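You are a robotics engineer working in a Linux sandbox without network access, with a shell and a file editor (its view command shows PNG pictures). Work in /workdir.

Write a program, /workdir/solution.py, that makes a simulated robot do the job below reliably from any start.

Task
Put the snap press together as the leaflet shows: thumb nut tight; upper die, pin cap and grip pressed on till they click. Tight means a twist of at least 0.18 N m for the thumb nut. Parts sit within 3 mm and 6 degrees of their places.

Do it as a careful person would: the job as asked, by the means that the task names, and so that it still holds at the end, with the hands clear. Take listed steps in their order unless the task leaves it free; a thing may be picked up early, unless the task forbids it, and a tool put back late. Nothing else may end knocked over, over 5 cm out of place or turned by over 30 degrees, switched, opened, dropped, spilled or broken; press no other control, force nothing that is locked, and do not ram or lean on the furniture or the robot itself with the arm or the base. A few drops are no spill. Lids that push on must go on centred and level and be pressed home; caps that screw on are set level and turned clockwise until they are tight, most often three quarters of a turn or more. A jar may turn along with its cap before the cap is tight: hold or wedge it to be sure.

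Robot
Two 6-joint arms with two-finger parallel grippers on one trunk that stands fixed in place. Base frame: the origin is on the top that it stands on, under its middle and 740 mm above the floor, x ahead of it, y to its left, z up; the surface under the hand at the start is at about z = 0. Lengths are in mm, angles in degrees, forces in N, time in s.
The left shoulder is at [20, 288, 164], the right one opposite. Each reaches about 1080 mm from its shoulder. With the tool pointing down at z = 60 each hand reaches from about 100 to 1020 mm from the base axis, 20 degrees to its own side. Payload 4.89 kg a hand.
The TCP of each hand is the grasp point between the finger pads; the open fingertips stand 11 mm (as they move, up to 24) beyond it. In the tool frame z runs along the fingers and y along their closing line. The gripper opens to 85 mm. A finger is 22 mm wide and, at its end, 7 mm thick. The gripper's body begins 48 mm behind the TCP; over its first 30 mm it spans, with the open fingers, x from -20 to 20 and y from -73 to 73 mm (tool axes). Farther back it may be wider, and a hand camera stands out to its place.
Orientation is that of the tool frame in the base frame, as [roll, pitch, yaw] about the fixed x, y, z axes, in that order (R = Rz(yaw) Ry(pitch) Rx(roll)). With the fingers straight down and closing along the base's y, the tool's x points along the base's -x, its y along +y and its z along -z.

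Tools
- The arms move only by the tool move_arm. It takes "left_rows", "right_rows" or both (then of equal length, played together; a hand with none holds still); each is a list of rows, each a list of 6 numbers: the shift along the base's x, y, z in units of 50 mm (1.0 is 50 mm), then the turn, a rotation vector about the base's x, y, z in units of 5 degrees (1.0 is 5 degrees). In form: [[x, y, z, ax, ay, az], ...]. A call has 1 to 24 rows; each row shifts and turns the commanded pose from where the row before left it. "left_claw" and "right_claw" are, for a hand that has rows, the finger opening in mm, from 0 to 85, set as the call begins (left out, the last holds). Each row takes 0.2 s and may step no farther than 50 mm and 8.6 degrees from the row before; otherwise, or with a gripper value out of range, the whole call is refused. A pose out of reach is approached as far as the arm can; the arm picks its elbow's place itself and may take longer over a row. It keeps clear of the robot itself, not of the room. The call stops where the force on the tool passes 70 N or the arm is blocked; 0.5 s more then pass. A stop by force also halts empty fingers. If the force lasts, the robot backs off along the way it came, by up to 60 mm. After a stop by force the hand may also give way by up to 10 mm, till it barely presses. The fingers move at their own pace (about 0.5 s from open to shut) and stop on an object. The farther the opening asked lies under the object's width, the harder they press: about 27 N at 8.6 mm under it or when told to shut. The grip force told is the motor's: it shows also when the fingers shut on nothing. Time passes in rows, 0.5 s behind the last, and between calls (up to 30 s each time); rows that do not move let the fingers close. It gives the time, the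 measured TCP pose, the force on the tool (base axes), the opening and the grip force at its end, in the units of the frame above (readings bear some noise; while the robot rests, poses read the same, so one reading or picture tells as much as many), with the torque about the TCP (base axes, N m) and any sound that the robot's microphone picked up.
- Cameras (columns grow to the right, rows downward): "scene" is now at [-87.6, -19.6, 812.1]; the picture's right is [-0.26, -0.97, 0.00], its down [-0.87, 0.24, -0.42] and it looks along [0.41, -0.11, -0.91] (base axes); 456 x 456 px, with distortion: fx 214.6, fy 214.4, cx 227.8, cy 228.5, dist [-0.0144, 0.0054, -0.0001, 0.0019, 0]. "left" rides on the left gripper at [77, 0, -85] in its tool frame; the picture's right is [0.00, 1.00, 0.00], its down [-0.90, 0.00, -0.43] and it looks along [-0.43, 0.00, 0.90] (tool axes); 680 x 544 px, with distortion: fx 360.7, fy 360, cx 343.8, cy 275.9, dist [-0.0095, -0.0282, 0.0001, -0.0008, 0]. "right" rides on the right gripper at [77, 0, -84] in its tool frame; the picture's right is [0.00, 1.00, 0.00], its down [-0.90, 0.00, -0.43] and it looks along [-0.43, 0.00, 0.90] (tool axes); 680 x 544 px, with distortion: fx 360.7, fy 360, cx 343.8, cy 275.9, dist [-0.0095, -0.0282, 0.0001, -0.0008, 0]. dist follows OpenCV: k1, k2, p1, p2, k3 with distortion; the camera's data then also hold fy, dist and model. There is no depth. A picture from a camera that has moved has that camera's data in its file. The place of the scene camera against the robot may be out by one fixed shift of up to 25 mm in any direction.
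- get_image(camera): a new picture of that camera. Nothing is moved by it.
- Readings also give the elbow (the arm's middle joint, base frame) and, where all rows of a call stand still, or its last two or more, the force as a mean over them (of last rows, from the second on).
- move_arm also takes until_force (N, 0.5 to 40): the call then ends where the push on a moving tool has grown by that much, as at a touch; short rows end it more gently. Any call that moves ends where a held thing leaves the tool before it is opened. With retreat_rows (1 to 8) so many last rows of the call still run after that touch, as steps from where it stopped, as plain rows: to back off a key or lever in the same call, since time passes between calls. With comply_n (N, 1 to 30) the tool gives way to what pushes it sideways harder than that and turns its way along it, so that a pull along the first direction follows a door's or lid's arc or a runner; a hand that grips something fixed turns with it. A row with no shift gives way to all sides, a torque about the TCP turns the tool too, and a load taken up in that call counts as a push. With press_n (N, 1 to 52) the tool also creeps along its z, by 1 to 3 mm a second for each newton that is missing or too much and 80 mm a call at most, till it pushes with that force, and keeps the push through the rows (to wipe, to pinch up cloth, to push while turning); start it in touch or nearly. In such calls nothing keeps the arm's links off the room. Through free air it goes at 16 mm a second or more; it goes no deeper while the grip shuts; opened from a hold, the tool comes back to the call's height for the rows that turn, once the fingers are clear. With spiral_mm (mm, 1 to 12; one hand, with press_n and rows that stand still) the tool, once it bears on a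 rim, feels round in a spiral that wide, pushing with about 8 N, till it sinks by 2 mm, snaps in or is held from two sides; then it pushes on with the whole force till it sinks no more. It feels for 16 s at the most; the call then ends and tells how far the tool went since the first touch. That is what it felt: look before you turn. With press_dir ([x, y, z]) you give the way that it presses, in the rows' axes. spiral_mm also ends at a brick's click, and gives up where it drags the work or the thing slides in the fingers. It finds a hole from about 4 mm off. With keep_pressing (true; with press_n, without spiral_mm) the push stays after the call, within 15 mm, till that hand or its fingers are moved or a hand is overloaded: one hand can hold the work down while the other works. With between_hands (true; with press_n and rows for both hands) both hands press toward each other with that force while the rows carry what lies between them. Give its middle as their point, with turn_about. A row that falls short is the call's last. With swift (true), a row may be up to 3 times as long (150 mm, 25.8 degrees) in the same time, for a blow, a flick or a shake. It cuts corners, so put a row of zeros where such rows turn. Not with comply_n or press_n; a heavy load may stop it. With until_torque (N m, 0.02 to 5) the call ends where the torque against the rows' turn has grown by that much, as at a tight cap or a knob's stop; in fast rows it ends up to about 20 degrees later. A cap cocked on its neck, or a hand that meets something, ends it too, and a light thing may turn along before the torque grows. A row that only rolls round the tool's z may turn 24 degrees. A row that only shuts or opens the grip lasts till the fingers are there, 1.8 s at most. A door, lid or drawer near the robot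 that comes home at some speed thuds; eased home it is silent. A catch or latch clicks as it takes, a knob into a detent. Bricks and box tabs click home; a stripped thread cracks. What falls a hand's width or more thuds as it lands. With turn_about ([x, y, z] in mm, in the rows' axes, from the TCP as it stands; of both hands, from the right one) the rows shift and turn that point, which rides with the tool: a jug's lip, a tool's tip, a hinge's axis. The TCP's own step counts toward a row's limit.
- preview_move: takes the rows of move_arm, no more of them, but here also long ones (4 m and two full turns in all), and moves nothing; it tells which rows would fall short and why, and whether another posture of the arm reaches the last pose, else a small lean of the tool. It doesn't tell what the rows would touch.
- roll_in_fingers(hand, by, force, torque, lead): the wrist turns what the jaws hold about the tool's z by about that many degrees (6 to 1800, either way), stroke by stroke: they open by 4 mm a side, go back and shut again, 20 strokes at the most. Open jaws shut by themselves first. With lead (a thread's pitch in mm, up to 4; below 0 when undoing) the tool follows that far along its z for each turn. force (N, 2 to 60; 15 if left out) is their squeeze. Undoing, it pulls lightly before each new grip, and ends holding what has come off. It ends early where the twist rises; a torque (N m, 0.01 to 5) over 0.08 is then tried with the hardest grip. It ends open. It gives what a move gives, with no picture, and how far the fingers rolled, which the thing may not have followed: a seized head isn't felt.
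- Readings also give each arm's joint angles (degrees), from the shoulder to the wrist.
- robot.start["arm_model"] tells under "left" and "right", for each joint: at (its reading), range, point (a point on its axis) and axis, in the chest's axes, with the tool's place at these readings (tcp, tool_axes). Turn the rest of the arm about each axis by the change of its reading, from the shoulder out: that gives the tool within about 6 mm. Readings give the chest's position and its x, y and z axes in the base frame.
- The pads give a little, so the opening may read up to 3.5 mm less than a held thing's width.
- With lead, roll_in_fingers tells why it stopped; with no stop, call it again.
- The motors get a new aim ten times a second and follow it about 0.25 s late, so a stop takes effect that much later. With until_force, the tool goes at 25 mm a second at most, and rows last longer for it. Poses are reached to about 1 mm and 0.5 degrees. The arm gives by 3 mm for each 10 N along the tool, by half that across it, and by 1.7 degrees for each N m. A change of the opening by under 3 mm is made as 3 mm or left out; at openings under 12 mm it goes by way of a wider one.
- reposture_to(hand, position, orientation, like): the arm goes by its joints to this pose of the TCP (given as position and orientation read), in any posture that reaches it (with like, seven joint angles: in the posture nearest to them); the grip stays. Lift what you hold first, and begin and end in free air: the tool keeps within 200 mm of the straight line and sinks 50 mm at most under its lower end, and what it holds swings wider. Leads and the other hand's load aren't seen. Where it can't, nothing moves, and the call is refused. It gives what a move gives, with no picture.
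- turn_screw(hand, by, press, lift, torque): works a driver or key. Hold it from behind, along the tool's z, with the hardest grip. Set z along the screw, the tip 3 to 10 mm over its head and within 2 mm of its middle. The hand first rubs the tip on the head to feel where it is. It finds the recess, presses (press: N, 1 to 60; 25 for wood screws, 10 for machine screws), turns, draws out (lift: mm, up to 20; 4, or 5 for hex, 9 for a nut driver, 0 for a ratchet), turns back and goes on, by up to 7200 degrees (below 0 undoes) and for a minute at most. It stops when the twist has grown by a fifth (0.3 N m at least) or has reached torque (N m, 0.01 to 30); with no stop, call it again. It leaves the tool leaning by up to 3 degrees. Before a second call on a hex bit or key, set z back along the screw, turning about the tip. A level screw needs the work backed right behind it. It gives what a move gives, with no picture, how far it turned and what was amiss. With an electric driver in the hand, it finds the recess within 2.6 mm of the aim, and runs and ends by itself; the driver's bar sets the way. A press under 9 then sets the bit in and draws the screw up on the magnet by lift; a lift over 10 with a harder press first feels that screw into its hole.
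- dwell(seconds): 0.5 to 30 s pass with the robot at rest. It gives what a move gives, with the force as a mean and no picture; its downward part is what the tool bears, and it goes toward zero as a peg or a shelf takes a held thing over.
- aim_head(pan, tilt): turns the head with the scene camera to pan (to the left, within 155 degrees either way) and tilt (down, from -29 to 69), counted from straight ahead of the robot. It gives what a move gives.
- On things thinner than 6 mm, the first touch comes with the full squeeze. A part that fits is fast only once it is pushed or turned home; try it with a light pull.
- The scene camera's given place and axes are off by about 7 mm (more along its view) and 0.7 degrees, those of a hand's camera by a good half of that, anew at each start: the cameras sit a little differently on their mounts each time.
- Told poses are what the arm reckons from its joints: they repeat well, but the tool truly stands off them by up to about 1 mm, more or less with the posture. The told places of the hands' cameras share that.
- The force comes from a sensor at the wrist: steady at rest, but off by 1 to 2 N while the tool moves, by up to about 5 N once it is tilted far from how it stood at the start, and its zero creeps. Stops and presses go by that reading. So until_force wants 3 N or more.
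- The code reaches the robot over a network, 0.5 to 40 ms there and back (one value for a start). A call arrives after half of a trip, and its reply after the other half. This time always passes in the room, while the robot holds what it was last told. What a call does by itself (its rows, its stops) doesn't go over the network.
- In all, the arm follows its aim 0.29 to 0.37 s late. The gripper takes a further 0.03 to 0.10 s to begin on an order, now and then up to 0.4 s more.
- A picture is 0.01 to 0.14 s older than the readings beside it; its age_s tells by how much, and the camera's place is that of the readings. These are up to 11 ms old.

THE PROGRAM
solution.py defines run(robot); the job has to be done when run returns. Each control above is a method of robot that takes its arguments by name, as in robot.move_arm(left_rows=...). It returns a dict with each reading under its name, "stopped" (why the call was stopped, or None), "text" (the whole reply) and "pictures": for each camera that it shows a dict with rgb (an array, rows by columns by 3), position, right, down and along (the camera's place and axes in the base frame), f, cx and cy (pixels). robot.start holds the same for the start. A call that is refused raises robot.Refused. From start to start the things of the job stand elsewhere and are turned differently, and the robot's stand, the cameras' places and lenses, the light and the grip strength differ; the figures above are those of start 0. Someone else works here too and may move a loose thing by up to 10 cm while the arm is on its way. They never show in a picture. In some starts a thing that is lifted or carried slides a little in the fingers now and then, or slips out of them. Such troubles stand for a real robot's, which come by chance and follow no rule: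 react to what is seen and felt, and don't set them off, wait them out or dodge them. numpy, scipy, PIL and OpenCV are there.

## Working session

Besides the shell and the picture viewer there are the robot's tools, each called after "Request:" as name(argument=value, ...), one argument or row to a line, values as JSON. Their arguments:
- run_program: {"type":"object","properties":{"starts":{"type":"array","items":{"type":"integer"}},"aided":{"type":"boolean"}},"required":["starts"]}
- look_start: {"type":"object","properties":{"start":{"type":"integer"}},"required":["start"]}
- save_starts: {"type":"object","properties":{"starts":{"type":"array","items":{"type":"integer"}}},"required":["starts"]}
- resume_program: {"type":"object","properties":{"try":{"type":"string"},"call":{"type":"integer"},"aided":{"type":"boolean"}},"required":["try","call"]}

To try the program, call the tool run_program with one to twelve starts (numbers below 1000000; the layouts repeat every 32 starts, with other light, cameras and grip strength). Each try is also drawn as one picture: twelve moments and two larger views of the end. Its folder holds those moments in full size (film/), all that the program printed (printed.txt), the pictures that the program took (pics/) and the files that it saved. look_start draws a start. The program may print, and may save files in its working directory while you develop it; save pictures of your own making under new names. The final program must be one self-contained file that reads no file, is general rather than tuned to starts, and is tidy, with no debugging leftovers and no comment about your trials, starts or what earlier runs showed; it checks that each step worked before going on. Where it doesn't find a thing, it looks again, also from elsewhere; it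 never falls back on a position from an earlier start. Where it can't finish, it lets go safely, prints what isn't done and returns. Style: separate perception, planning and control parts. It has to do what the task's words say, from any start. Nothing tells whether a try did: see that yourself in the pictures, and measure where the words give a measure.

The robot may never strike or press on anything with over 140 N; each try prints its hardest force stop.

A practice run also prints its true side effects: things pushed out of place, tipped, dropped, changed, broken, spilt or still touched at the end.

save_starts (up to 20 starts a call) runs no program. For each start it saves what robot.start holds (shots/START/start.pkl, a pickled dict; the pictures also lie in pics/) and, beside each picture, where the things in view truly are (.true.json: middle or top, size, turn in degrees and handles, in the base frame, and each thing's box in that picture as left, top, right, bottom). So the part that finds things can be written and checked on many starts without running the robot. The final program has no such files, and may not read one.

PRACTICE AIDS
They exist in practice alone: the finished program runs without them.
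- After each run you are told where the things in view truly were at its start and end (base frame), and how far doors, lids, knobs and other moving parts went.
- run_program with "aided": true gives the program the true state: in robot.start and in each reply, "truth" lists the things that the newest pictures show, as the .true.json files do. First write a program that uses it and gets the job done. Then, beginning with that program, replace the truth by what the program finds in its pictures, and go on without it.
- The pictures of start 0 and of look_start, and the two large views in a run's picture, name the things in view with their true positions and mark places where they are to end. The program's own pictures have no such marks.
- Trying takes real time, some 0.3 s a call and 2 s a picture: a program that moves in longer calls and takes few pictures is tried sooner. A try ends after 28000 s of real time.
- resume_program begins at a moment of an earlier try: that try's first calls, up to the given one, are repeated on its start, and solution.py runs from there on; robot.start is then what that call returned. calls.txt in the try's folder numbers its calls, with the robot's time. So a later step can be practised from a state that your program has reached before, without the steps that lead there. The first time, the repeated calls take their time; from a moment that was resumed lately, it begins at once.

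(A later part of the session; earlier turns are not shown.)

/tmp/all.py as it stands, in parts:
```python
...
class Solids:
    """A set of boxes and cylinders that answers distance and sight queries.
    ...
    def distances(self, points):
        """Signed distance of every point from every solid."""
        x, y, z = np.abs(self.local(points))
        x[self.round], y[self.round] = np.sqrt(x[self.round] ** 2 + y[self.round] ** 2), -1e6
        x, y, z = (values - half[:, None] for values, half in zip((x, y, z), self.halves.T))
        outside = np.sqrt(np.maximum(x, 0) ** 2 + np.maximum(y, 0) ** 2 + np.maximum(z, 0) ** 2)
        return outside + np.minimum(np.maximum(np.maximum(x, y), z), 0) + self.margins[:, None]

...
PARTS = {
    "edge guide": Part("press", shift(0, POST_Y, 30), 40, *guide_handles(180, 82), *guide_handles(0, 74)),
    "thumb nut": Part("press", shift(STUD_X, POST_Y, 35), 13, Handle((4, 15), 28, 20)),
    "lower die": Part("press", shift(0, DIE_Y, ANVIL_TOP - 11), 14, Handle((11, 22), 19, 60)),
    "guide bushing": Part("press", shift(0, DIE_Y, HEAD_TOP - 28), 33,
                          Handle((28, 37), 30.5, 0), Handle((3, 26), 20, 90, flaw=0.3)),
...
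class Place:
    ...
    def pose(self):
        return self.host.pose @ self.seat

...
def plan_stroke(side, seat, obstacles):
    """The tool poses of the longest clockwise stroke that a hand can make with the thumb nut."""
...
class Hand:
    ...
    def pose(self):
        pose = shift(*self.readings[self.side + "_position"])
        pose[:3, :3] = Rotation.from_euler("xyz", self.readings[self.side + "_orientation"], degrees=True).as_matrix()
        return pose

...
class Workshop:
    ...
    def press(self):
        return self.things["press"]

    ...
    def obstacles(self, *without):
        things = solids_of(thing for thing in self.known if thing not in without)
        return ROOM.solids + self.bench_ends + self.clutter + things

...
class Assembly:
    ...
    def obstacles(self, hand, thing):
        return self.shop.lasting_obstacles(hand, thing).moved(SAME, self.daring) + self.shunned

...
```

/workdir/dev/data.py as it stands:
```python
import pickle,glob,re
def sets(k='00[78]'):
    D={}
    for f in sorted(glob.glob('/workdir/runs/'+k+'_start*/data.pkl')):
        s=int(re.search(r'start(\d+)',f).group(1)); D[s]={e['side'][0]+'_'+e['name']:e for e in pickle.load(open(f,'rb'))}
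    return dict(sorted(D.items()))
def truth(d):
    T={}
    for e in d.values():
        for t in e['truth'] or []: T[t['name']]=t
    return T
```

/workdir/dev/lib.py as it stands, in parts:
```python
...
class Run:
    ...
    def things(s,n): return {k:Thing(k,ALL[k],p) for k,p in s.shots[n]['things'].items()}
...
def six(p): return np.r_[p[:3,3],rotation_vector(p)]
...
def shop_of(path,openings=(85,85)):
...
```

```bash
cd /workdir; cat dev/lib.py | head -120; cat src/c_perception.py
```

```text
import glob,sys,time,pickle,re,os
sys.path.insert(0,'/workdir/dev')
_src=''.join(open(f).read() for f in sorted(glob.glob('/workdir/src/[a-z]_*.py')))
open('/tmp/all.py','w').write(_src)
exec(compile(_src,'/tmp/all.py','exec'))
from data import *
from PIL import Image
np.set_printoptions(precision=2,suppress=True,linewidth=160)
ALL={**MODELS,'press':PRESS,'press board':PRESS_BOARD,'small board':SMALL_BOARD,'lever board':LEVER_BOARD,'leaflet':LEAFLET}
def mkviews(d):
    cams={'left':Camera(),'right':Camera()}; V={}
    for n,e in d.items():
        v=View(e['picture'],cams[e['side']],[Thing('hand',hand_model(round(e['opening']),False),e['pose'])],Thing('pads',pad_model(e['opening']),e['pose'])); v.tool=e['pose']; v.name=n; v.opening=e['opening']; V[n]=v
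    return cams,V
def rundir(k): return glob.glob(f'/workdir/runs/{k}*')[0]
class Run:
    """shots of a dev run: view(n) and things(n)"""
    def __init__(s,k):
        s.dir=rundir(k); s.shots={e['n']:e for e in pickle.load(open(s.dir+'/shots.pkl','rb'))}
        s.cams={}
        for e in s.shots.values():
            c=s.cams.setdefault(e['side'],Camera()); c.pose=e['cam']; c.cast=e['cast']
        import json
        s.files={}; fs=sorted(glob.glob(s.dir+'/pics/*.png'),key=lambda f:int(os.path.basename(f).split('_')[0]))
        pos={f:np.array(json.load(open(f[:-4]+'.json'))['position']) for f in fs}; last=-1
        for n,e in sorted(s.shots.items()):
            for k in range(last+1,len(fs)):
                if e['side'] in os.path.basename(fs[k]) and np.abs(pos[fs[k]]-e['picture']['position']).max()<.06 and not os.path.basename(fs[k]).startswith('000'): s.files[n]=fs[k]; last=k; break
    def view(s,n):
        e=s.shots[n]; pic=dict(e['picture'],rgb=np.array(Image.open(s.files[n]).convert('RGB')))
        p,o=e['hands'][e['side']]
        v=View(pic,s.cams[e['side']],[Thing(d,hand_model(round(q[1]),d!=e['side']),q[0]) for d,q in e['hands'].items()],Thing('pads',pad_model(o),p)); v.n=n; v.side=e['side']; v.tool=p; return v
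    def things(s,n): return {k:Thing(k,ALL[k],p) for k,p in s.shots[n]['things'].items()}
    def truth(s,n): return {t['name']:t for t in s.shots[n]['truth'] or []}
def six(p): return np.r_[p[:3,3],rotation_vector(p)]
def tile(v,things,others=None,size=300,pad=10,label='',focus=None):
    others=others or Solids(); P=[]
    for t in things: P.append(v.outline(t,Solids.union([others]+[o.solids for o in things if o is not t]))[1])
    uv=np.vstack(P); f=v.project(carry(focus.pose,np.vstack(focus.model.hulls))) if focus else uv
    if not len(f): return np.zeros((size,size,3),np.uint8)
    c=(f.min(0)+f.max(0))/2; S=size/((f.max(0)-f.min(0)).max()+2*pad)
    M=np.array([[S,0,size/2-S*c[0]],[0,S,size/2-S*c[1]]])
    im=cv2.warpAffine((255*np.clip(v.image,0,1)**.75).astype(np.uint8),M,(size,size),flags=cv2.INTER_CUBIC)
    for q in uv:
        x,y=np.round(M[:,:2]@q+M[:,2]).astype(int)
        if 0<x<size and 0<y<size: im[y-1:y+1,x-1:x+1]=(255,0,255)
    cv2.putText(im,label,(3,14),0,.45,(0,255,255)); return im
def sheet(ims,out,cols):
    ims=list(ims)
    while len(ims)%cols: ims.append(np.zeros_like(ims[0]))
    Image.fromarray(np.vstack([np.hstack(ims[i:i+cols]) for i in range(0,len(ims),cols)])).save(out)
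def dsc(P): return f'h{math.degrees(math.atan2(P[1,2],P[0,2])):.0f} t{angle_between(P[:3,2],-UP):.0f} cam{"up" if P[2,0]>=0 else "dn"}'
class FakeHand:
    def __init__(s,side,pose,opening): s.side,s.pose,s.opening,s.load,s.held=side,pose,opening,None,SAME
    def carrying(s,p): return p@inverse(s.held)
def shop_of(path,openings=(85,85)):
    st=pickle.load(open(path,'rb')); s=Workshop.__new__(Workshop)
    s.things={n:Thing(n,ALL[n],p) for n,p in st['things'].items()}; s.clutter=Solids(st['clutter']); vars(s).update(st['shop']); s.ruled_out=collections.defaultdict(list)
    s.hands={}
    for (d,q),o in zip(st['hands'].items(),openings):
        h=s.hands[d]=FakeHand(d,q['aim'],o); h.held=q['held']; h.load=s.things.get(q['load'])
        if h.load: h.handle=PARTS[h.load.name].handles[q.get('handle') or 0]; h.opening=h.handle.width
    s.mounted=[n for n in s.mounted if n in PARTS]
    j=Assembly(s); vars(j).update(st['job']); return j,s
def tune(build,params,name,pose,V,known,free=(2,2,0,0,0,0),steps=(.6,.3,.15),rounds=2):
    """coordinate search of model dims on mean fit residual"""
    def score(p):
        t=Thing(name,build(*p),pose)
        for v in V: v.pose=SAME; v.refresh()
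        seen=sightings(t,V,known); fit(seen,[(t,free)]+[(v,(.3,.3,.3,.05,.05,.05)) for v in V],(3,2,2))
        tot=n=0
        for v,_,o in seen:
            _,px,nr=v.outline(t,o)
            if len(px)>3:
                off,q=v.match(t,px,nr,2.5); tot+=(q*np.exp(-(off/.7)**2)).sum(); n+=len(px)
        return tot/n,t
    p=list(params); best,t=score(p)
    for st in steps:
        for k in list(range(len(p)))*rounds:
            for sg in(1,-1):
                q=list(p); q[k]+=sg*st; s,u=score(q)
                if s>best: best,p,t=s,q,u; break
    print(name,np.round(p,2),round(best,3),six(t.pose)); return t

# =============================================================================
# Perception
# =============================================================================

def ramp(values, zero, one):
    return np.clip((values - zero) / (one - zero), 0, 1)


def disc(width):
    return cv2.getStructuringElement(cv2.MORPH_ELLIPSE, (width, width))


def likeness_of(colour, red, blue, image):
    """How much each pixel looks like a colour, from its log(R / G) and log(B / G)."""
    if colour == "green":
        return ramp(red, -0.05, -0.2) * ramp(blue, 0.0, -0.1)
    if colour == "red":
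        return ramp(red + blue, 0.3, 0.42)
    if colour == "brown":
        return ramp(red + blue / 2, 0.03, 0.08) * ramp(red + blue, 0.26, 0.18)
    if colour == "bench":
        return ramp(red + blue / 2, 0.08, 0.04) * ramp(red - blue, 0.14, 0.26) * ramp(red + blue, -0.4, -0.28)
    if colour == "brass":
        brass = ramp(red + blue, -0.25, -0.45) * ramp(red, -0.1, 0.0)
        glare = ramp(image[..., 1], 0.8, 0.92) * cv2.dilate(brass, disc(17))
        return np.maximum(brass, glare)
    grey = ramp(red - blue, 0.32, 0.14) * ramp(red, -0.2, -0.1)
    if colour == "paper":
        bright = ramp(image[..., 1] / np.percentile(image[..., 1], 90), 0.66, 0.76).astype(np.float32)
        return cv2.morphologyEx(grey * bright, cv2.MORPH_CLOSE, np.ones((41, 41)))
    if colour == "wire":
        shade = np.log(image[..., 1] + 0.05)
        streaks = cv2.blur(np.abs(shade - cv2.medianBlur(shade, 5)), (5, 5))
        streaks = ramp(cv2.morphologyEx(streaks, cv2.MORPH_CLOSE, disc(5)), 0.012, 0.03)
        return np.maximum(streaks, grey * 0.5) * cv2.dilate(ramp(red - blue, 0.4, 0.25), disc(5))
    return grey


BENCH = (120, 620), (-680, 680)
FLOOR = Box((-400, 1000), (-1000, 1000), (-100, -3)).solid
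BENCH_TINT = np.array([0.13, -0.27])


class Thing:
    """A rigid thing of the scene at the pose where it is believed to be."""

    def __init__(self, name, model, pose):
        self.name, self.model, self.pose = name, model, pose

    @property
    def solids(self):
        return self.model.solids.moved(self.pose)

    @property
    def centre(self):
        return carry(self.pose, self.model.centre)

    @property
    def middle(self):
        """Its own axes, set at its centre."""
        return self.pose @ shift(*self.model.centre)

    @property
    def balls(self):
        return placed(self.pose, self.model.balls)

    @property
    def is_level(self):
        """Whether its z stands upright or lies flat."""
        return not 0.01 < abs(self.pose[2, 2]) < 0.99995

    def is_near(self, pose, distance, angle):
        axes = (2,) if self.model.is_round else (0, 2)
        return (np.linalg.norm(self.centre - self.at(pose).centre) < distance
                and all(angle_between(self.pose[:3, axis], pose[:3, axis]) < angle for axis in axes))

    def at(self, pose):
        return Thing(self.name, self.model, pose)

    def about_centre(self, move):
        return self.at(self.middle @ move @ shift(*-self.model.centre))


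class Camera:
    """What is learnt about a camera: how it sits against its told pose, and its colour cast."""

    def __init__(self):
        self.pose, self.cast = SAME, None

    def balance(self, tints):
        """Takes the cast from the bench, which fills most of the camera's first picture."""
        offsets = tints.reshape(-1, 2)[::7] - BENCH_TINT
        counts, *bins = np.histogram2d(*offsets.T, bins=25, range=[(-0.125, 0.125)] * 2)
        peak = np.unravel_index(cv2.GaussianBlur(counts, (0, 0), 1.5).argmax(), counts.shape)
        self.cast = np.array([edges[k] + 0.005 for edges, k in zip(bins, peak)], np.float32)


def paint(hulls, corner, size):
    """The mask of these convex patches in a window of a picture."""
    mask = np.zeros(size[::-1], np.uint8)
    for pixels in hulls:
        cv2.fillConvexPoly(mask, cv2.convexHull(np.round((pixels - corner) * 8).astype(np.int32)), 1, shift=3)
    return mask


class Lens:
    """Where a camera stands and how it projects; hands are the grippers as they stood."""

    def __init__(self, picture, frame, hands):
        self.frame, self.hands = frame, hands
        self.hand_solids = Solids.union([hand.solids for hand in hands]).grown(1.5)
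        self.focal = np.array([picture["f"], picture.get("fy", picture["f"])])
        self.middle = np.array([picture["cx"], picture["cy"]])
        self.distortion = picture.get("dist", np.zeros(5))
        self.size = np.array(picture["rgb"].shape[1::-1])

    @property
    def eye(self):
        return self.frame[:3, 3]

    def project(self, points):
        local = carry(inverse(self.frame), points)
        flat = local[..., :2] / np.maximum(local[..., 2:], 1)
        square = np.minimum((flat ** 2).sum(-1, keepdims=True), 2)
        k1, k2, p1, p2, k3 = self.distortion
        skew = np.array([p2, p1])
        scale = 1 + square * (k1 + square * (k2 + square * k3)) + 2 * (flat @ skew)[..., None]
        return np.clip((flat * scale + square * skew) * self.focal + self.middle, -9000, 9000)

    def frames(self, pixels, border=4):
        return ((pixels > border) & (pixels < self.size - 1 - border)).all(-1)

    def hulls(self, pose, pieces):
        """The convex pieces of a thing at this pose, as far as they lie ahead of the camera, as pixels."""
        found = []
        for corners in (carry(pose, piece) for piece in pieces):
            depths = (corners - self.eye)[:, None] @ self.frame[:3, 2] - 25
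            ahead = depths[:, 0] > 0
            if ahead.all():
                found.append(self.project(corners))
            elif ahead.any():
                shares = depths[ahead, None] / (depths[ahead, None] - depths[~ahead])
                cuts = corners[ahead, None] + shares * (corners[~ahead] - corners[ahead, None])
                found.append(self.project(np.vstack([corners[ahead], *cuts])))
        return found

    def silhouette(self, things, trim=True):
        return paint([hull for thing in things
                      for hull in self.hulls(thing.pose, thing.model.all_hulls if trim else thing.model.hulls)],
                     (0, 0), self.size)

    def outline(self, thing, others):
        """Points, pixels and pixel normals of the edges of a thing that can be seen."""
        edges = thing.model.outline(carry(inverse(thing.pose), self.eye))
        points = carry(thing.pose, edges[:, :3])
        pixels = self.project(points)
        blockers = (others.grown(-1) + self.hand_solids).in_line(thing.centre, self.eye, thing.model.radius)
        seen = self.frames(pixels) & ~blockers.hide(points, self.eye)
        points, pixels = points[seen], pixels[seen]
        tangents = unit(self.project(points + 0.2 * edges[seen, 3:] @ thing.pose[:3, :3].T) - pixels)
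        return points, pixels, tangents[:, ::-1] * (-1, 1)


def sample(image, pixels):
    pixels = pixels.astype(np.float32)
    return cv2.remap(image, pixels[..., 0], pixels[..., 1], cv2.INTER_CUBIC if image.ndim == 3 else cv2.INTER_LINEAR,
                     borderMode=cv2.BORDER_REPLICATE)


class View(Lens):
    """A picture; pose is the small error with which the arm held the camera for it."""

    def __init__(self, picture, camera, hands, pads):
        self.pads = pads
        self.told = shift(*picture["position"])
        self.told[:3, :3] = Rotation.from_matrix(
            np.column_stack([picture[axis] for axis in ("right", "down", "along")])).as_matrix()
        self.camera, self.pose = camera, SAME
        super().__init__(picture, None, hands)
        self.refresh()
        self.image = cv2.GaussianBlur(picture["rgb"].astype(np.float32) / 255, (0, 0), 0.7)
        self._likeness = {}
        if camera.cast is None:
            camera.balance(self.tints)

    @property
    def tints(self):
        logs = np.log(cv2.GaussianBlur(self.image, (0, 0), 0.7) + 0.025)
        return logs[..., ::2] - logs[..., 1:2]

    def covered(self):
        """The pixels that the robot's hands take up."""
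        return self.silhouette(self.hands)

    def refresh(self):
        self.frame = self.told @ self.camera.pose @ self.pose

    def carried_to(self, pose, load, others):
        """The sighting of the hand's own load in this view, as if all had been carried along to another tool pose."""
        view, move = copy.copy(self), pose @ inverse(self.pads.pose)
        view.told, view.hand_solids = move @ self.told, self.hand_solids.moved(move)
        view.refresh()
        return view, load, others.moved(move)

    def likeness(self, colour):
        """The map of a colour; the last few are kept."""
        if colour not in self._likeness:
            tints = self.tints - self.camera.cast
            self._likeness = dict(list(self._likeness.items())[-2:])
            self._likeness[colour] = likeness_of(colour, tints[..., 0], tints[..., 1], self.image)
        return self._likeness[colour]

    def cross_sections(self, thing, pixels, normals, steps):
        """Along each normal: how strong an edge there is, and how the thing's colour ends there."""
        tangents = normals[:, ::-1] * (-1, 1)
        lines = pixels[:, None] + normals[:, None] * steps[:, None]
        shades = sum(sample(self.image, lines + aside * tangents[:, None]) for aside in (-1.2, 0, 1.2)) / 3
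        slopes = np.linalg.norm(np.gradient(shades, steps, axis=1), axis=2)
        slopes /= np.sqrt(shades.mean((1, 2)) + 0.02)[:, None]
        flanks = pixels[:, None] + normals[:, None] * np.array([[-2.0], [2.0]])
        inside = sample(self.silhouette([thing], trim=False), flanks)
        outward = inside[:, :1].astype(float) - inside[:, 1:]
        width = round(4 / (steps[1] - steps[0]))
        kernel = np.r_[np.ones(width), 0, -np.ones(width)][None] / width
        fall = cv2.filter2D(sample(self.likeness(thing.model.colour), lines), -1, kernel,
                            borderType=cv2.BORDER_REPLICATE)
< truncated lines 312-404 >
...(close - beside) / (close + 0.04), 0, 1))
    return grades


def sharpness(seen):
    grades = edge_grades(seen)
    return sum(grades) / (len(grades) + 5)


def calibrate(press, views, known):
    """Learns the pose of the press and how the cameras sit, from the press and the finger pads.

    Tells whether all views bear the result out; if they don't, it has begun anew from several guesses.
    """
    seen, guess = sightings(press, views, known), press.pose
    cameras = list(dict.fromkeys(view.camera for view in views))
    freedoms = [(press, (5, 5, 0, 0, 0, 3))] + [(camera, (3, 3, 7, 0.4, 0.4, 0.4)) for camera in cameras]
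    for x, y in sorted(itertools.product((0, -7, 7), repeat=2), key=np.linalg.norm):
        press.pose = shift(x, y, 0) @ guess
        for view in views:
            view.pose = view.camera.pose = SAME
            view.refresh()
        fit(seen, freedoms, (36, 30, 24, 20, 16, 12, 8, 6, 4, 3))
        fingers = [copy.copy(view) for view in views]
        for view in fingers:
            view.hand_solids = Solids()
        fit(seen + [(view, view.pads, Solids()) for view in fingers],
            freedoms + [(view, SLACK) for view in views], (6, 4, 3, 2, 2, 2))
        if min(sharpness([sighting]) for sighting in seen) > 0.38:
            return True
    return False


def follow_up(thing, views, known):
    """Corrects the pose of a thing that lies still by the last of these views; tells whether it may be there."""
    if len(edge_grades(sightings(thing, views[-1:], known))) < 12:
        return True
    lean = 0.2 if thing.is_level and abs(thing.pose[2, 2]) > 0.5 else 2
    spreads = (2, 2, 1, lean, lean, 0 if thing.model.is_round else 2)
    for reaches, slack in (((6, 4, 3, 2, 2), SLACK), ((14, 10, 6, 4, 3, 2), BETWEEN_ARMS)):
        fit(sightings(thing, views, known), [(thing, spreads)] + [(view, slack) for view in views[:-1]], reaches)
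        grade = sharpness(sightings(thing, views[-1:], known))
        if grade > 0.4:
            break
    return grade > 0.25


def follow_slip(thing, pinch, seen):
    """Corrects the pose of a held thing, which may have slid and turned between the pads, about their pinch.

    The first sighting is the hand's own; the views of the others are corrected too.
    A pose is graded by all the edges that speak for it, so that it gains nothing by being hidden.
    """
    count = len(edge_grades(seen)) + 5

    def tried(x, z, angle, spreads):
        guess = thing.at(pinch @ shift(x, 0, z) @ turn(0, angle, 0) @ inverse(pinch) @ thing.pose)
        anew = [(copy.copy(view), guess, others) for view, _, others in seen]
        fit(anew, [(guess, spreads, pinch)] + [(view, BETWEEN_ARMS) for view, _, _ in anew[1:]], (8, 6, 4, 3, 2))
        grades = np.array(edge_grades(anew))
        sunk = -seen[-1][2].grown(-2).clearance(guess.balls, 0)
        return 0.25 + (grades - 0.25).sum() / max(count, len(grades)) - 0.03 * sunk, anew

    grade, found = tried(0, 0, 0, IN_FINGERS)
    for doubtful, gain, slips in (
            (0.55, 0.05, itertools.product((-6, 0, 6), (-6, 0, 6), (-16, -8, 0, 8, 16), [ASKEW_IN_FINGERS])),
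            (0.38, 0.12, itertools.product((-8, 0, 8), (-8, 0, 8), range(-48, 49, 12), [LOOSE_IN_FINGERS]))):
        if grade < doubtful:
            (best, other), = by_score(itertools.starmap(tried, slips), 1)
            if best > max(grade, 0.3) + max(gain, 10 / count):
                grade, found = best, other
    for (view, _, _), (corrected, guess, _) in zip(seen, found):
        view.pose, thing.pose = corrected.pose, guess.pose
        view.refresh()


class Patches:
    """The patches of one colour in a view that no known thing accounts for."""

    def __init__(self, view, colour, known):
        def beside(taken):
            return 1 - cv2.dilate(taken | view.covered, disc(5)).astype(np.float32)

        known = [thing for thing in known if (thing.model.colour == "brown") == (colour == "brown")]
        alike = [hull for thing in known for hull in view.hulls(thing.pose, thing.model.hulls_like(colour))]
        self.view, self.open = view, beside(view.silhouette(known))
        self.map = (cv2.morphologyEx(view.likeness(colour), cv2.MORPH_CLOSE, disc(3))
                    * beside(paint(alike, (0, 0), view.size)))

    def shows(self, points):
        pixels = self.view.project(points)
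        return self.view.frames(pixels) & (sample(self.view.covered, pixels) == 0)

    def blobs(self, points, girth):
        """How much the points lie in the middle of a patch about so thick."""
        widths = girth * self.view.focal[0] / np.linalg.norm(points - self.view.eye, axis=-1)
        sizes = np.round(np.log(widths) / 0.3)
        pixels, shown, scores = self.view.project(points), self.shows(points), np.zeros(widths.shape)
        for size in np.unique(sizes[shown]):
            inner, outer = (cv2.blur(self.map, (round(math.exp(0.3 * size) * times) | 1,) * 2) for times in (0.8, 2.2))
            scores += (shown & (sizes == size)) * sample(inner - outer, pixels)
        return scores

    def overlap(self, thing, apron):
        """The areas that a thing's silhouette and the patches there, or on an apron round it, share and cover."""
        hulls = self.view.hulls(thing.pose, thing.model.hulls)
        pixels = np.vstack(hulls or [np.full((1, 2), -99)])
        border = int(np.clip(max(0.15 * np.ptp(pixels, axis=0).min(),
                                 apron * self.view.focal[0] / np.linalg.norm(thing.centre - self.view.eye)), 6, 60))
        low = np.clip(pixels.min(0) - border - 2, 0, self.view.size).astype(int)
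        high = np.clip(pixels.max(0) + border + 2, 0, self.view.size).astype(int)
        if (high <= low).any():
            return 0, 0
        window = np.s_[low[1]:high[1], low[0]:high[0]]
        mask = paint(hulls, low, high - low)
        rim = cv2.dilate(mask, np.ones((2 * border + 1,) * 2, np.uint8)) - mask
        shown = self.map[window]
        mirrors = paint(self.view.hulls(thing.pose, thing.model.mirrors), low, high - low)
        due = np.maximum(shown, 0.2 + 0.8 * self.open[window] * (1 - mirrors))
        return (shown * mask).sum(), (due * mask + shown * rim).sum()


def overlap(thing, patches, apron=0.0):
    common, either = np.sum([patch.overlap(thing, apron) for patch in patches], axis=0)
    return common / (either + 1)


def climb(thing, patches, spreads):
    """Shifts and turns a thing, as far as its spreads let it, to where it overlaps best."""
    best = overlap(thing, patches)
    moves = [move for move, free in zip(np.diag([thing.model.radius / 12 + 1.5] * 3 + [9] * 3), spreads) if free]
    for scale, move, sign in itertools.product((1, 0.4), moves * 2, (1, -1)):
        step = shift(*sign * scale * move[:3]) @ turn(*sign * scale * move[3:])
        for _ in range(8):
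            moved = thing.about_centre(step)
            score = overlap(moved, patches)
            if score <= best:
                break
            thing, best = moved, score
    return best, thing


def spots(patches, girth, region, count):
    """Places in a region (three spans) where the views agree on a patch about so thick.

    Each place that is taken counts against its neighbours, so that one large patch doesn't yield them all.
    """
    def agreement(points):
        seen = sum((patch.shows(points) for patch in patches), np.zeros(points.shape[:2]))
        return sum(patch.blobs(points, girth) for patch in patches) / (seen + 1.0) * (seen >= min(2, len(patches)))

    step = max(3.0, girth / 8)
    grid = np.stack(np.meshgrid(spread(*region[0], step), spread(*region[1], step), spread(*region[2], 2 * step)), -1)
    grid = grid.reshape(len(grid), -1, 3)
    scores = np.vstack([agreement(rows) for rows in np.array_split(grid, 1 + grid.size // 400000)])
    scores, grid, found = scores[scores > 0.04], grid[scores > 0.04], []
    while len(found) < count and len(scores):
        found.append(grid[scores.argmax()])
        apart = np.linalg.norm((grid - found[-1])[:, :2], axis=1)
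        scores = scores * (1 - 0.15 * (apart < 90))
        scores, grid = scores[apart > girth * 0.45], grid[apart > girth * 0.45]
    return found


APRON = 25.0


def likely_turns(model, upright_only):
    if upright_only:
        return [turn(0, 0, yaw) for yaw in (range(-30, 31, 10) if model is LEAFLET else range(0, 360, 15))]
    if model.is_round:
        return [turn(0, 0, yaw) @ turn(0, tilt, 0) for tilt, step in
                ((0, 360), (25, 60), (50, 30), (75, 22), (90, 22), (105, 22), (130, 45), (180, 360))
                for yaw in range(0, 360, step)]
    return [turn(0, 0, yaw) @ turn(*lean) for yaw in range(0, 180, 10)
            for lean in ((0, 0, 0), (30, 0, 0), (-30, 0, 0), (90, 0, 0), (0, 90, 0))]


def by_score(entries, count):
    return sorted(entries, key=lambda entry: -entry[0])[:count]


def at_same_place(thing, others):
    """How many of some other guesses put a thing at much the same place."""
    return sum(np.linalg.norm(thing.centre - other.centre) < 20 + thing.model.radius / 3 for other in others)


def varied(entries, count, crowd):
    """The best of some entries (score, thing, ...), with no more than a crowd of them at one place."""
    kept = []
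    for entry in by_score(entries, len(entries)):
        if at_same_place(entry[1], [other[1] for other in kept]) < crowd:
            kept.append(entry)
    return kept[:count]


def look_alikes(thing, patches):
    """Other poses in which a thing would show much the same silhouette, as (overlap, thing)."""
    model = thing.model
    if model.is_round:
        axes = UP, UP + 0.02, thing.pose[:3, 2] * (1, 1, 0) + 1e-6
        turns = [pointing(axis) @ twin for axis in axes for twin in model.twins]
        others = [thing.at(shift(*thing.centre) @ turned @ shift(*-model.centre)) for turned in turns]
    else:
        others = [thing.about_centre(twin @ turn(*roll * model.length_axis))
                  for twin in model.twins for roll in range(-80, 81, 20)]
        others = [other for _, other in by_score(((overlap(other, patches), other) for other in others), 14)]
    return [climb(other, patches, (1, 1, 1)) for other in others]


def search(thing, views, known, region, upright_only=False, tried=(), ruled_out=()):
    """Looks for a thing in a region; gives (merit, thing) for the best poses, the best first.

    Poses to be tried besides may be given, and guesses that have proved wrong.  A merit runs from 0 to 1.
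    """
    model, known = thing.model, [other for other in known if other.name != thing.name]
    spreads = ON_BENCH if upright_only else (10, 10, 10, 20, 20, 0 if model.is_round else 20)
    patches = [Patches(view, model.colour, known) for view in views]
    blockers, apron = solids_of(known).grown(-3), APRON * (model.colour == "grey")

    def witnesses(point):
        clear = [patch for patch in patches if patch.shows(point[None, None]).all()
                 and (upright_only or not blockers.hide(point[None] + 5 * UP, patch.view.eye).all())]
        return sorted(clear, key=lambda patch: np.linalg.norm(patch.view.eye - point))[:4] or patches

    def rated(guess, near):
        seen = sightings(guess, [patch.view for patch in near], known)
        stands = model.is_round and guess.is_level and abs(guess.pose[2, 2]) > 0.5
        fit(seen, [(guess, (10, 10, 10, 0, 0, 0) if stands else spreads)], (8, 5, 4, 3, 2))
        stayed = any(guess.is_near(pose, 7, 10) for pose in tried)
        gap = 0 if upright_only or stayed else (blockers + FLOOR).clearance(guess.balls)
        sunk, afloat = max(-gap, 0), max(min(gap - 8, guess.balls[:, 2].min() - 30), 0)
        askew = 0.25 < abs(guess.pose[2, 2]) < 0.98
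        overturned = not model.is_round and guess.pose[2, 2] < -0.95
        merit = (overlap(guess, near, apron) + 2 * sharpness(seen)) / 3
        merit += 0.02 * stands + 0.04 * stayed
        return merit - 0.02 * sunk - 0.005 * afloat - 0.03 * askew - 0.08 * overturned, guess

    rough, wide = [], np.ptp(region[0]) > 99 and not upright_only
    for spot in spots(patches, model.girth, region, 16 if wide else 8):
        near = witnesses(spot)
        guesses = (thing.at(shift(*spot) @ turned @ shift(*-model.centre))
                   for turned in likely_turns(model, upright_only))
        rough += by_score(((overlap(guess, near), guess, near) for guess in guesses), 2 if wide else 6)
    climbed = [(climb(guess, near, spreads)[1], near) for _, guess, near in by_score(rough, 32 if wide else 14)]
    climbed = [(overlap(guess, near, apron * wide), guess, near) for guess, near in climbed
               if not at_same_place(guess, ruled_out)]
    starts = [(guess, near) for _, guess, near in varied(climbed, 10 if wide else 9, 2 if wide else 8)]
    starts += [(thing.at(pose), witnesses(thing.at(pose).centre)) for pose in tried]
    results = [rated(guess.about_centre(twin), near) for guess, near in starts for twin in model.twins]
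    for _, guess in varied(results, 3 if wide else 1, 1):
        if upright_only:
            results = [rated(other, patches) for other in (climb(guess, patches, spreads)[1], guess)]
        else:
            near = witnesses(guess.centre)
            results += [rated(other, near) for _, other in look_alikes(guess, near)]
    return by_score(results, len(results))


def candidates(results, count):
    """The things at the most promising places that a search has given."""
    return [thing for merit, thing in varied(results, count, 1) if merit > 0.25]


def heaps(views, known, area=BENCH, cell=12.0):
    """Columns around what else lies on the bench: the places where no view shows the bare top."""
    grid = np.stack(np.meshgrid(*(np.arange(*span, cell) for span in (*area, (cell / 2, 90)))), -1)
    strange, plain = 0, 0
    for view in views:
        pixels = view.project(grid.reshape(len(grid), -1, 3))
        tall = view.silhouette([thing for thing in known if thing.centre[2] > 80]) | view.covered
        shown = view.frames(pixels) & (sample(cv2.dilate(tall, disc(15)), pixels) == 0)
        usual = np.maximum(view.likeness("bench"), cv2.dilate(view.silhouette(known), disc(7)))
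        usual = sample(usual, pixels) > 0.5
        strange, plain = strange + (shown & ~usual), plain + (shown & usual)
    filled = ((strange >= 2) & (plain <= strange / 4)).reshape(grid.shape[:3])
    ground = cv2.morphologyEx(filled[..., 0].astype(np.uint8), cv2.MORPH_OPEN, np.ones((3, 3), np.uint8))
    heights = ground * np.cumprod(filled, axis=2).sum(2) * cell
    return Solids.union([Solids.one(shift(*grid[i, j, 0, :2], 0), (cell / 2, cell / 2, heights[i, j]), False)
                         for i, j in np.argwhere(heights)])


def fringe_of(thing, views, known):
    """What else lies close by a thing, as finely as close views of it tell."""
    reach = thing.model.radius + 25
    return heaps(views, known, [(middle - reach, middle + reach) for middle in thing.centre[:2]], 4.0)
```

```bash
cd /workdir; cat > /tmp/t120.py <<'E'
exec(open('/workdir/dev/lib.py').read())
j,s=shop_of('/workdir/runs/049_start281/state158.pkl')
seat=s.press.pose@PARTS['thumb nut'].seat; nut=s.things['thumb nut']
print(six(s.press.pose), len(s.clutter.rows))
def test(label):
    print(label,[len(plan_stroke(h.side,seat,j.obstacles(h,nut))) for h in s.hands.values()])
test('all')
for n,t in s.things.items(): print(n,t.centre)
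cl=s.clutter; s.clutter=Solids(); test('no clutter'); s.clutter=cl
r=cl.rows; print(r.shape)
d=cl.distances(seat[:3,3][None])[:,0]; print(np.sort(d)[:10]); print(r[np.argsort(d)[:5]])
for n in list(s.things):
    if n in('press','thumb nut'): continue
    t=s.things.pop(n); test('no '+n); s.things[n]=t
E
OMP_NUM_THREADS=1 python3 /tmp/t120.py
```

```text
[330.49  29.02  -0.27  -0.03   0.01   0.02] 647
all [0, 0]
press [330.52  40.08 106.37]
press board [330.5   29.02   8.48]
leaflet [ 561.8  -247.53  131.41]
small board [331.9  274.53  14.85]
lever board [ 340.52 -245.61   14.85]
lower die [391.38 229.29  30.45]
ram [391.52 319.29  53.  ]
upper die [271.42 229.5   16.  ]
pivot pin [ 261.18 -175.81   34.45]
press lever [ 416.05 -205.95   28.  ]
lever grip [ 276.61 -348.96   18.8 ]
guide bushing [228.66 380.94  18.84]
pin cap [ 352.74 -370.12    6.48]
return spring [345.76 173.75  12.93]
edge guide [324.72  33.75  32.53]
thumb nut [260.36  34.31  47.86]
no clutter [0, 0]
(647, 17)
[304.26 312.34 313.35 320.66 321.2  322.64 329.21 329.3  330.26 332.09]
[[  1.   0.   0.   0.   1.   0.   0.   0.   1. 468. 268.   0.   6.   6.  72.   0.   0.]
 [  1.   0.   0.   0.   1.   0.   0.   0.   1. 480. 268.   0.   6.   6.  60.   0.   0.]
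 [  1.   0.   0.   0.   1.   0.   0.   0.   1. 468. 280.   0.   6.   6.  72.   0.   0.]
 [  1.   0.   0.   0.   1.   0.   0.   0.   1. 492. 268.   0.   6.   6.  48.   0.   0.]
 [  1.   0.   0.   0.   1.   0.   0.   0.   1. 480. 280.   0.   6.   6.  60.   0.   0.]]
no press board [0, 0]
no leaflet [0, 0]
no small board [0, 0]
no lever board [0, 0]
no lower die [0, 0]
no ram [0, 0]
no upper die [0, 0]
no pivot pin [0, 0]
no press lever [0, 0]
no lever grip [0, 0]
no guide bushing [0, 0]
no pin cap [0, 0]
no return spring [0, 0]
no edge guide [21, 19]
```

```bash
cd /workdir; cat src/b_models.py
```

```text
# --- The press.  Its frame lies under the middle of its board: the threaded stud
# --- stands at -x, and the head reaches out to -y.

DIE_Y, POST_Y, STUD_X, DOWEL_X = -35.0, 5.0, -70.0, 60.0
PLATE_TOP, ANVIL_TOP, HEAD_TOP = 29.3, 43.0, 130.0
PIVOT = (0.0, 30.0, 180.6)
FORK_HALF = 15.4
BOARD_TOP = 8.0

PRESS = Model(
    Box((-35, 35), (-64, 86), (17.5, PLATE_TOP)),
    upright(0, DIE_Y, (100, HEAD_TOP), 18.95, 3), Ring((0, DIE_Y, HEAD_TOP), 11.8),
    Box((-13.6, 13.6), (-21, 13), (100, HEAD_TOP), 4, joined=("-y", "+y")),
    Box((-15, 15), (13, 50), (100, HEAD_TOP)),
    Box((-15, 15), (30, 68), (PLATE_TOP, HEAD_TOP)),
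    Box((-15, 15), (68, 80), (PLATE_TOP, 95)),
    Box((-7.8, 7.8), (16, 42), (HEAD_TOP, 170)),
    *(Box((side * 7.8, side * FORK_HALF), (13.2, 46.8), (HEAD_TOP, 195.8), 3, joined=("-z",)) for side in (-1, 1)),
    *(Ring((side * FORK_HALF, *PIVOT[1:]), 4.55, (1, 0, 0)) for side in (-1, 1)),
    colour="green", twins=[(0, 0, 180)],
    trim=(upright(0, DIE_Y, (PLATE_TOP, ANVIL_TOP), 14.2, 3), Ring((0, DIE_Y, ANVIL_TOP), 5.4),
          *(upright(x, POST_Y, (17.5, PLATE_TOP), 11.3, 3) for x in (STUD_X, DOWEL_X)),
          upright(STUD_X, POST_Y, (PLATE_TOP, 48), 3), upright(DOWEL_X, POST_Y, (PLATE_TOP, 45), 3)))

PRESS_BOARD = Model(Box((-95, 95), (-110, 110), (0, 17.5)), colour="brown")

SMALL_BOARD = Model(
    Box((-95, 95), (-85, 85), (0, 7.8), 8),
    Box((40, 80), (-75, 75), (7.8, 29.7), 8),
    *(upright(0, y, (7.8, 17.5), 6.7, 4) for y in (-45, 45)),
    colour="brown", twins=[(0, 0, 90), (0, 0, 180), (0, 0, 270)])

LEVER_BOARD = Model(
    Box((-109.7, 109.7), (-109.7, 109.7), (0, 7.8), 8),
    Box((-95, -65), (55, 85), (7.8, 29.7), 6),
    upright(-80, -70, (7.8, 29.5), 4.3, 4),
    *(Box((-25, 25), (y - 3.9, y + 3.9), (7.8, 17.7), 6) for y in (-45, 45)),
    *(Box((50, 100), (y - 4.8, y + 4.8), (7.8, 17.7), 6) for y in (-5, 85)),
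    *(Box((x - 3, x + 3), (y - 4.8, y + 4.8), (17.7, 24)) for x in (64.5, 85.5) for y in (-5, 85)),
    colour="brown", twins=[(0, 0, 90), (0, 0, 180), (0, 0, 270)])

LEAFLET = Model(
    Box((0, 4), (-210, 210), (0, 297), 12, frame=shift(-96.5, 0, 0) @ turn(0, 27, 0)), colour="paper",
    trim=(Box((38, 96.5), (-210, 210), (0, 265)), Box((-25, 38), (-210, 210), (0, 135))))

# --- The parts.  Each goes to its seat along its own -z.  A turned part has its
# --- origin in the middle of the end that goes first.

HALF_TURNS = (0, 0, 180), (0, 180, 0), (180, 0, 0)
TANG = shift(0, -105, 0) @ turn(65, 0, 0)

MODELS = {
    "edge guide": Model(
        Box((-87, 76.8), (-14.85, 14.85), (0, 4.85), 4),
        *(Ring((x, 0, z), 3.8, step=1.2) for x in (STUD_X, DOWEL_X) for z in (0, 4.85)), twins=HALF_TURNS,
        mirrors=(Box((-39.7, 39.7), (-14.85, -11.3), (4.85, 20.75), 4, joined=("-z",)),)),
    "thumb nut": Model(section((0, 4), 7.85, "a"), section((4, 15), 14.1), Ring((0, 0, 15), 3.1),
                       Ring((0, 0, 0), 3.1), twins=[(180, 0, 0)]),
    "lower die": Model(section((0, 11), 3.8, ""), section((11, 22), 9.5, "a"), section((22, 22.9), (9.5, 8.7), "b"),
                       colour="brass"),
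    "guide bushing": Model(section((0, 2), (8.35, 10), "a"), section((2, 28), 10, "b"), section((28, 37), 15.35),
                           Ring((0, 0, 37), 12.6), Ring((0, 0, 0), 7.4), colour="brass"),
    "return spring": Model(section((0.8, 25.4), 10.2), colour="wire"),
    "ram": Model(section((0, 6), 3, ""), section((6, 79.8), 6.9, "a", 3), section((79.8, 88.4), 12.35),
                 upright(0, 0, (88.4, 90), 8)),
    "upper die": Model(section((0, 14), 6.95), section((14, 16), (6.95, 5.4), "b"), Ring((0, 0, 0), 4.2),
                       colour="brass", twins=[(180, 0, 0)]),
    "press lever": Model(
        Box((-6.9, 6.9), (-105, 15), (-9.8, 9.8), 4),
        *(Ring((side * 6.9, 0, 0), 4.55, (1, 0, 0)) for side in (-1, 1)),
        colour="green", twins=HALF_TURNS,
        trim=(Rod(*carry(TANG, [(0, 0, 0), (0, 0, 9)]), 6.9, 3, "b"),
              Rod(*carry(TANG, [(0, 0, 9), (0, 0, 57)]), 5, 3, ""))),
    "pivot pin": Model(section((0, 2.5), (1.5, 2.6), ""), section((2.5, 8.2), 2.6, ""), section((8.2, 40), 3.9, "a"),
                       section((40, 51), 9.45, "a"), section((51, 51.9), (9.45, 8.6), "b")),
    "pin cap": Model(section((0, 12.5), 10), section((12.5, 14), (10, 8.5), "b"), Ring((0, 0, 0), 4.2),
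                     colour="red", twins=[(180, 0, 0)]),
    "lever grip": Model(section((0, 4), (11.4, 10.35), "a"), section((4, 35), (10.35, 11.35), "", 3),
                        section((35, 66), (11.35, 12.35), "", 3), section((66, 72), (12.35, 9), "b"),
                        Ring((0, 0, 0), 6.2), twins=[(180, 0, 0)]),
}


@dataclass(frozen=True, eq=False)
class Handle:
    """Where the fingers can hold a part.

    That is on a stretch (span) of the frame's z axis, closing along its y on
    that width.  slant is the best angle between the fingers and the frame's -z,
    and flaw tells how much worse the handle serves than the part's best one.
    The pads have to reach beyond the axis by depth.
    """
    span: tuple
    width: float
    slant: float
    frame: np.ndarray = field(default_factory=lambda: SAME)
    flaw: float = 0.0
    depth: float = 0.0


class Part:
    """A part of the kit: seat is its pose on its host, and lead how far before that it is still clear of it."""

    def __init__(self, host, seat, lead, *handles):
        self.host, self.seat, self.lead, self.handles = host, seat, lead, handles


LEAN = 30


def guide_handles(yaw, length):
    """Towards one end of the edge guide: by the fence or the plate's edges.

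    When it leans it can be taken cornerwise, and when it stands on its side by the plate's faces.
    """
    axis = turn(0, 0, yaw) @ turn(0, 90, 0)
    return (Handle((-5, 38), 4, 70, shift(0, -13.1, 17) @ axis),
            Handle((42, length), 29.7, 70, shift(0, 0, 3) @ axis),
            Handle((-5, 38), 4.85, 70, shift(0, 9, 2.4) @ turn(-90, 0, 0) @ axis),
            *(Handle((42, length), 28.1, 70, shift(0, 0, 2.4) @ axis @ turn(0, 0, lean), 0.5, 5.5)
              for lean in (-LEAN, LEAN)))


PARTS = {
    "edge guide": Part("press", shift(0, POST_Y, 30), 40, *guide_handles(180, 82), *guide_handles(0, 74)),
    "thumb nut": Part("press", shift(STUD_X, POST_Y, 35), 13, Handle((4, 15), 28, 20)),
    "lower die": Part("press", shift(0, DIE_Y, ANVIL_TOP - 11), 14, Handle((11, 22), 19, 60)),
    "guide bushing": Part("press", shift(0, DIE_Y, HEAD_TOP - 28), 33,
                          Handle((28, 37), 30.5, 0), Handle((3, 26), 20, 90, flaw=0.3)),
    "return spring": Part("guide bushing", shift(0, 0, 32), 10, Handle((10, 25.4), 20.5, 0)),
    "ram": Part("guide bushing", shift(0, 0, -22), 85, Handle((80, 88), 25, 0), Handle((35, 75), 13.8, 90, flaw=0.3)),
    "upper die": Part("ram", shift(0, 0, 6) @ turn(180, 0, 0), 8.5, Handle((0, 14), 14, 130)),
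    "press lever": Part("press", shift(*PIVOT), 31, Handle((35, 100), 13.8, 90, turn(90, 0, 0) @ turn(0, 0, 90)),
                        Handle((35, 103), 19.6, 90, turn(90, 0, 0), 0.3)),
    "pivot pin": Part("press", shift(*PIVOT) @ turn(0, -90, 0) @ shift(0, 0, FORK_HALF - 40), 45,
                      Handle((40, 51.5), 19, 40)),
    "pin cap": Part("pivot pin", shift(0, 0, 8.2) @ turn(180, 0, 0), 13, Handle((2, 12.5), 20, 40)),
    "lever grip": Part("press lever", TANG @ shift(0, 0, 9), 54, Handle((25, 64), 23, 60)),
}

# For each push fit, the thing and the point on it that the other hand holds against the push.
BACKS = {
    "upper die": ("ram", (0, 0, 90)),
    "pin cap": ("pivot pin", (0, 0, 52)),
    "lever grip": ("press", (0, 47, 186)),
}

THREAD_LENGTH = 5.5
KNURL = PARTS["thumb nut"].handles[0]

# Where the boards keep the parts that they have a place for.
HOMES = {
    "lower die": ("small board", shift(60, -45, 19)),
    "ram": ("small board", shift(60, 45, 8)),
    "upper die": ("small board", shift(-60, -45, 24) @ turn(180, 0, 0)),
    "pivot pin": ("lever board", shift(-80, 70, 8.5)),
    "press lever": ("lever board", shift(75, 85, 28)),
    "lever grip": ("lever board", shift(-80, -70, 8)),
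}
# These sit so snugly there that they are taken to be at home till a close look tells otherwise.
NESTED = "lower die", "ram", "upper die", "pivot pin", "press lever"

# --- The robot.  The left arm is the mirror image of the right one.

SIDES = {"left": 1, "right": -1}
MIRROR = np.diag([1.0, -1, 1, 1])
SHOULDER = np.array([60.0, -420, 164])
UPPER_ARM, FOREARM, WRIST_OFFSET, WRIST_LINK, TOOL_LENGTH = 425.0, 392.0, 134.0, 100.0, 242.0
JOINT_RANGE = np.array([[-160, 160], [-48, 108], [6, 160], [-62, 268], [14, 141], [-170, 170]], float)
CAMERA_PLACE = np.array([77.0, 0, -85])
FULL_OPENING = 85.0

ROOM = Model(
    Box((-400, 1000), (-1000, 1000), (-100, 0)),
    Box((735, 1000), (-1000, 1000), (0, 1000)),
    Box((200, 1000), (-1000, 1000), (730, 1000)),
    upright(0, 0, (0, 150), 62), Rod((0, 0, 100), (-60, 0, 900), 35),
    *(upright(SHOULDER[0], side * SHOULDER[1], (0, 235), 75) for side in (-1, 1)))

# What stands at the two ends of the bench, in whose middle the press is.
BENCH_ENDS = Model(Box((-500, 700), (-1200, -650), (0, 1000)), Box((-130, 700), (655, 1200), (0, 1000)))


def fingertip(opening):
    """How far the fingertips stand beyond the TCP: they swing forward as they shut."""
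    return math.sqrt(57.5 ** 2 - (opening / 2 - 5.7) ** 2) - 33.5


@functools.lru_cache(maxsize=None)
def hand_model(opening, with_camera=True):
    """The gripper in the tool frame, at an opening in whole mm."""
    tip, half = fingertip(opening), opening / 2
    swing = math.radians(46 * (1 - opening / FULL_OPENING) - 7)
    shapes = [Link((0, 0, -150), (0, 0, -128), 39), Rod((0, 0, -115), (0, 0, -102), 39),
              Box((-20, 20), (-38, 38), (-103, -62), grid=20),
              Box((-58, -32), (-20, 20), (-120, -82), grid=13)]
    if with_camera:
        shapes += [Box((-14, 14), (-16, 16), (-28, 0), frame=shift(74, 0, -87) @ turn(0, -25.5, 0), grid=14),
                   Link((38, 0, -122), (66, 0, -108), 10)]
    for side in (-1, 1):
        knuckle = (side * (30.6 + 31.7 * math.cos(swing)), -83.5 + 31.7 * math.sin(swing))
        heel = (side * (half + 25.5), tip - 51)
        shapes += [Box((-11, 11), (side * half, side * (half + 7.5)), (tip - 37.5, tip), grid=7.5),
                   Box((-9, 9), (side * (half + 7.5), side * (half + 13.5)), (tip - 40, tip - 4), grid=9)]
        for x in (-1, 1):
            shapes += [Link((x * 7, *knuckle), (x * 7, *heel), 8),
                       Link((x * 12.5, side * 13.2, -77.5), (x * 8, side * (half + 7.6), tip - 44.5), 7.5)]
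    return Model(*shapes)


def pad_model(opening):
    """The sharp edges of the finger pads that the hand's own camera sees."""
    tip, lines = fingertip(opening) - 0.8, []
    for side in (-1, 1):
        face, seam, back = (side * (opening / 2 + depth) for depth in (0, 1.25, 6.5))
        lines += [Line((11, seam, tip - 36), (11, seam, tip - 5), 2),
                  Line((11, back, tip - 36), (11, back, tip - 5), 2),
                  Line((11, seam, tip - 37.5), (11, back, tip - 37.5), 1),
                  Line((-11, face, tip - 36), (-11, face, tip - 5), 2),
                  Line((-7, face, tip), (7, face, tip), 2),
                  Line((10, seam, tip - 1.2), (10, back, tip - 1.2), 1)]
    return Model(*lines)


def arm_chain(side, joints):
    """The tool pose at these joint angles, and the links as (end, end, radius)."""
    pan, lift, elbow, pitch, yaw, roll = np.radians(joints)
    ahead = np.array([math.cos(pan), math.sin(pan), 0])
    across = np.array([-ahead[1], ahead[0], 0])

    def along(angle):
        return ahead * math.sin(angle) + UP * math.cos(angle)

    bend = SHOULDER + UPPER_ARM * along(lift)
    wrist = bend + FOREARM * along(lift + elbow)
    link = along(lift + elbow - pitch + math.pi / 2)
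    centre = wrist + WRIST_OFFSET * across + WRIST_LINK * link
    z = along(lift + elbow - pitch + math.pi) * math.sin(yaw) + across * math.cos(yaw)
    x = -link * math.cos(roll) - cross(z, link) * math.sin(roll)
    pose = np.eye(4)
    pose[:3] = np.column_stack([x, cross(z, x), z, centre + TOOL_LENGTH * z])
    links = [(SHOULDER + 138 * across, bend + 138 * across, 62), (bend + 138 * across, bend, 62),
             (bend + 7 * across, wrist + 7 * across + 30 * along(lift + elbow), 48),
             (wrist - 10 * across, wrist + 134 * across, 50),
             (centre - 120 * link, centre + 10 * link, 50), (centre - 20 * z, centre + 80 * z, 48)]
    if side == "left":
        flip = MIRROR[:3, :3]
        return MIRROR @ pose @ MIRROR, [(flip @ a, flip @ b, radius) for a, b, radius in links]
    return pose, links


def arm_joints(side, pose, slack=0.0):
    """The elbow-up joint angles that reach a tool pose, or None."""
    if side == "left":
        pose = MIRROR @ pose @ MIRROR
    x, z = pose[:3, 0], pose[:3, 2]
    centre = pose[:3, 3] - TOOL_LENGTH * z - SHOULDER
    reach = math.hypot(centre[0], centre[1])
    if reach < WRIST_OFFSET + 30 - slack:
        return None
    pan = math.atan2(centre[1], centre[0]) - math.asin(WRIST_OFFSET / reach)
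    ahead = np.array([math.cos(pan), math.sin(pan), 0])
    across = np.array([-ahead[1], ahead[0], 0])
    slope = math.atan2(z @ ahead, z[2]) % (2 * math.pi) - math.pi / 2
    link = ahead * math.sin(slope) + UP * math.cos(slope)
    wrist = centre - WRIST_OFFSET * across - WRIST_LINK * link
    cosine = (wrist @ wrist - UPPER_ARM ** 2 - FOREARM ** 2) / (2 * UPPER_ARM * FOREARM)
    if abs(cosine) > 1:
        return None
    elbow = math.acos(cosine)
    lift = math.atan2(wrist @ ahead, wrist[2]) - math.atan2(FOREARM * math.sin(elbow), UPPER_ARM + FOREARM * cosine)
    joints = np.degrees([pan, lift, elbow, lift + elbow + math.pi / 2 - slope,
                         math.acos(np.clip(z @ across, -1, 1)), math.atan2(-x @ cross(z, link), -x @ link)])
    within = np.all(joints >= JOINT_RANGE[:, 0] - slack) and np.all(joints <= JOINT_RANGE[:, 1] + slack)
    return joints if within else None
```

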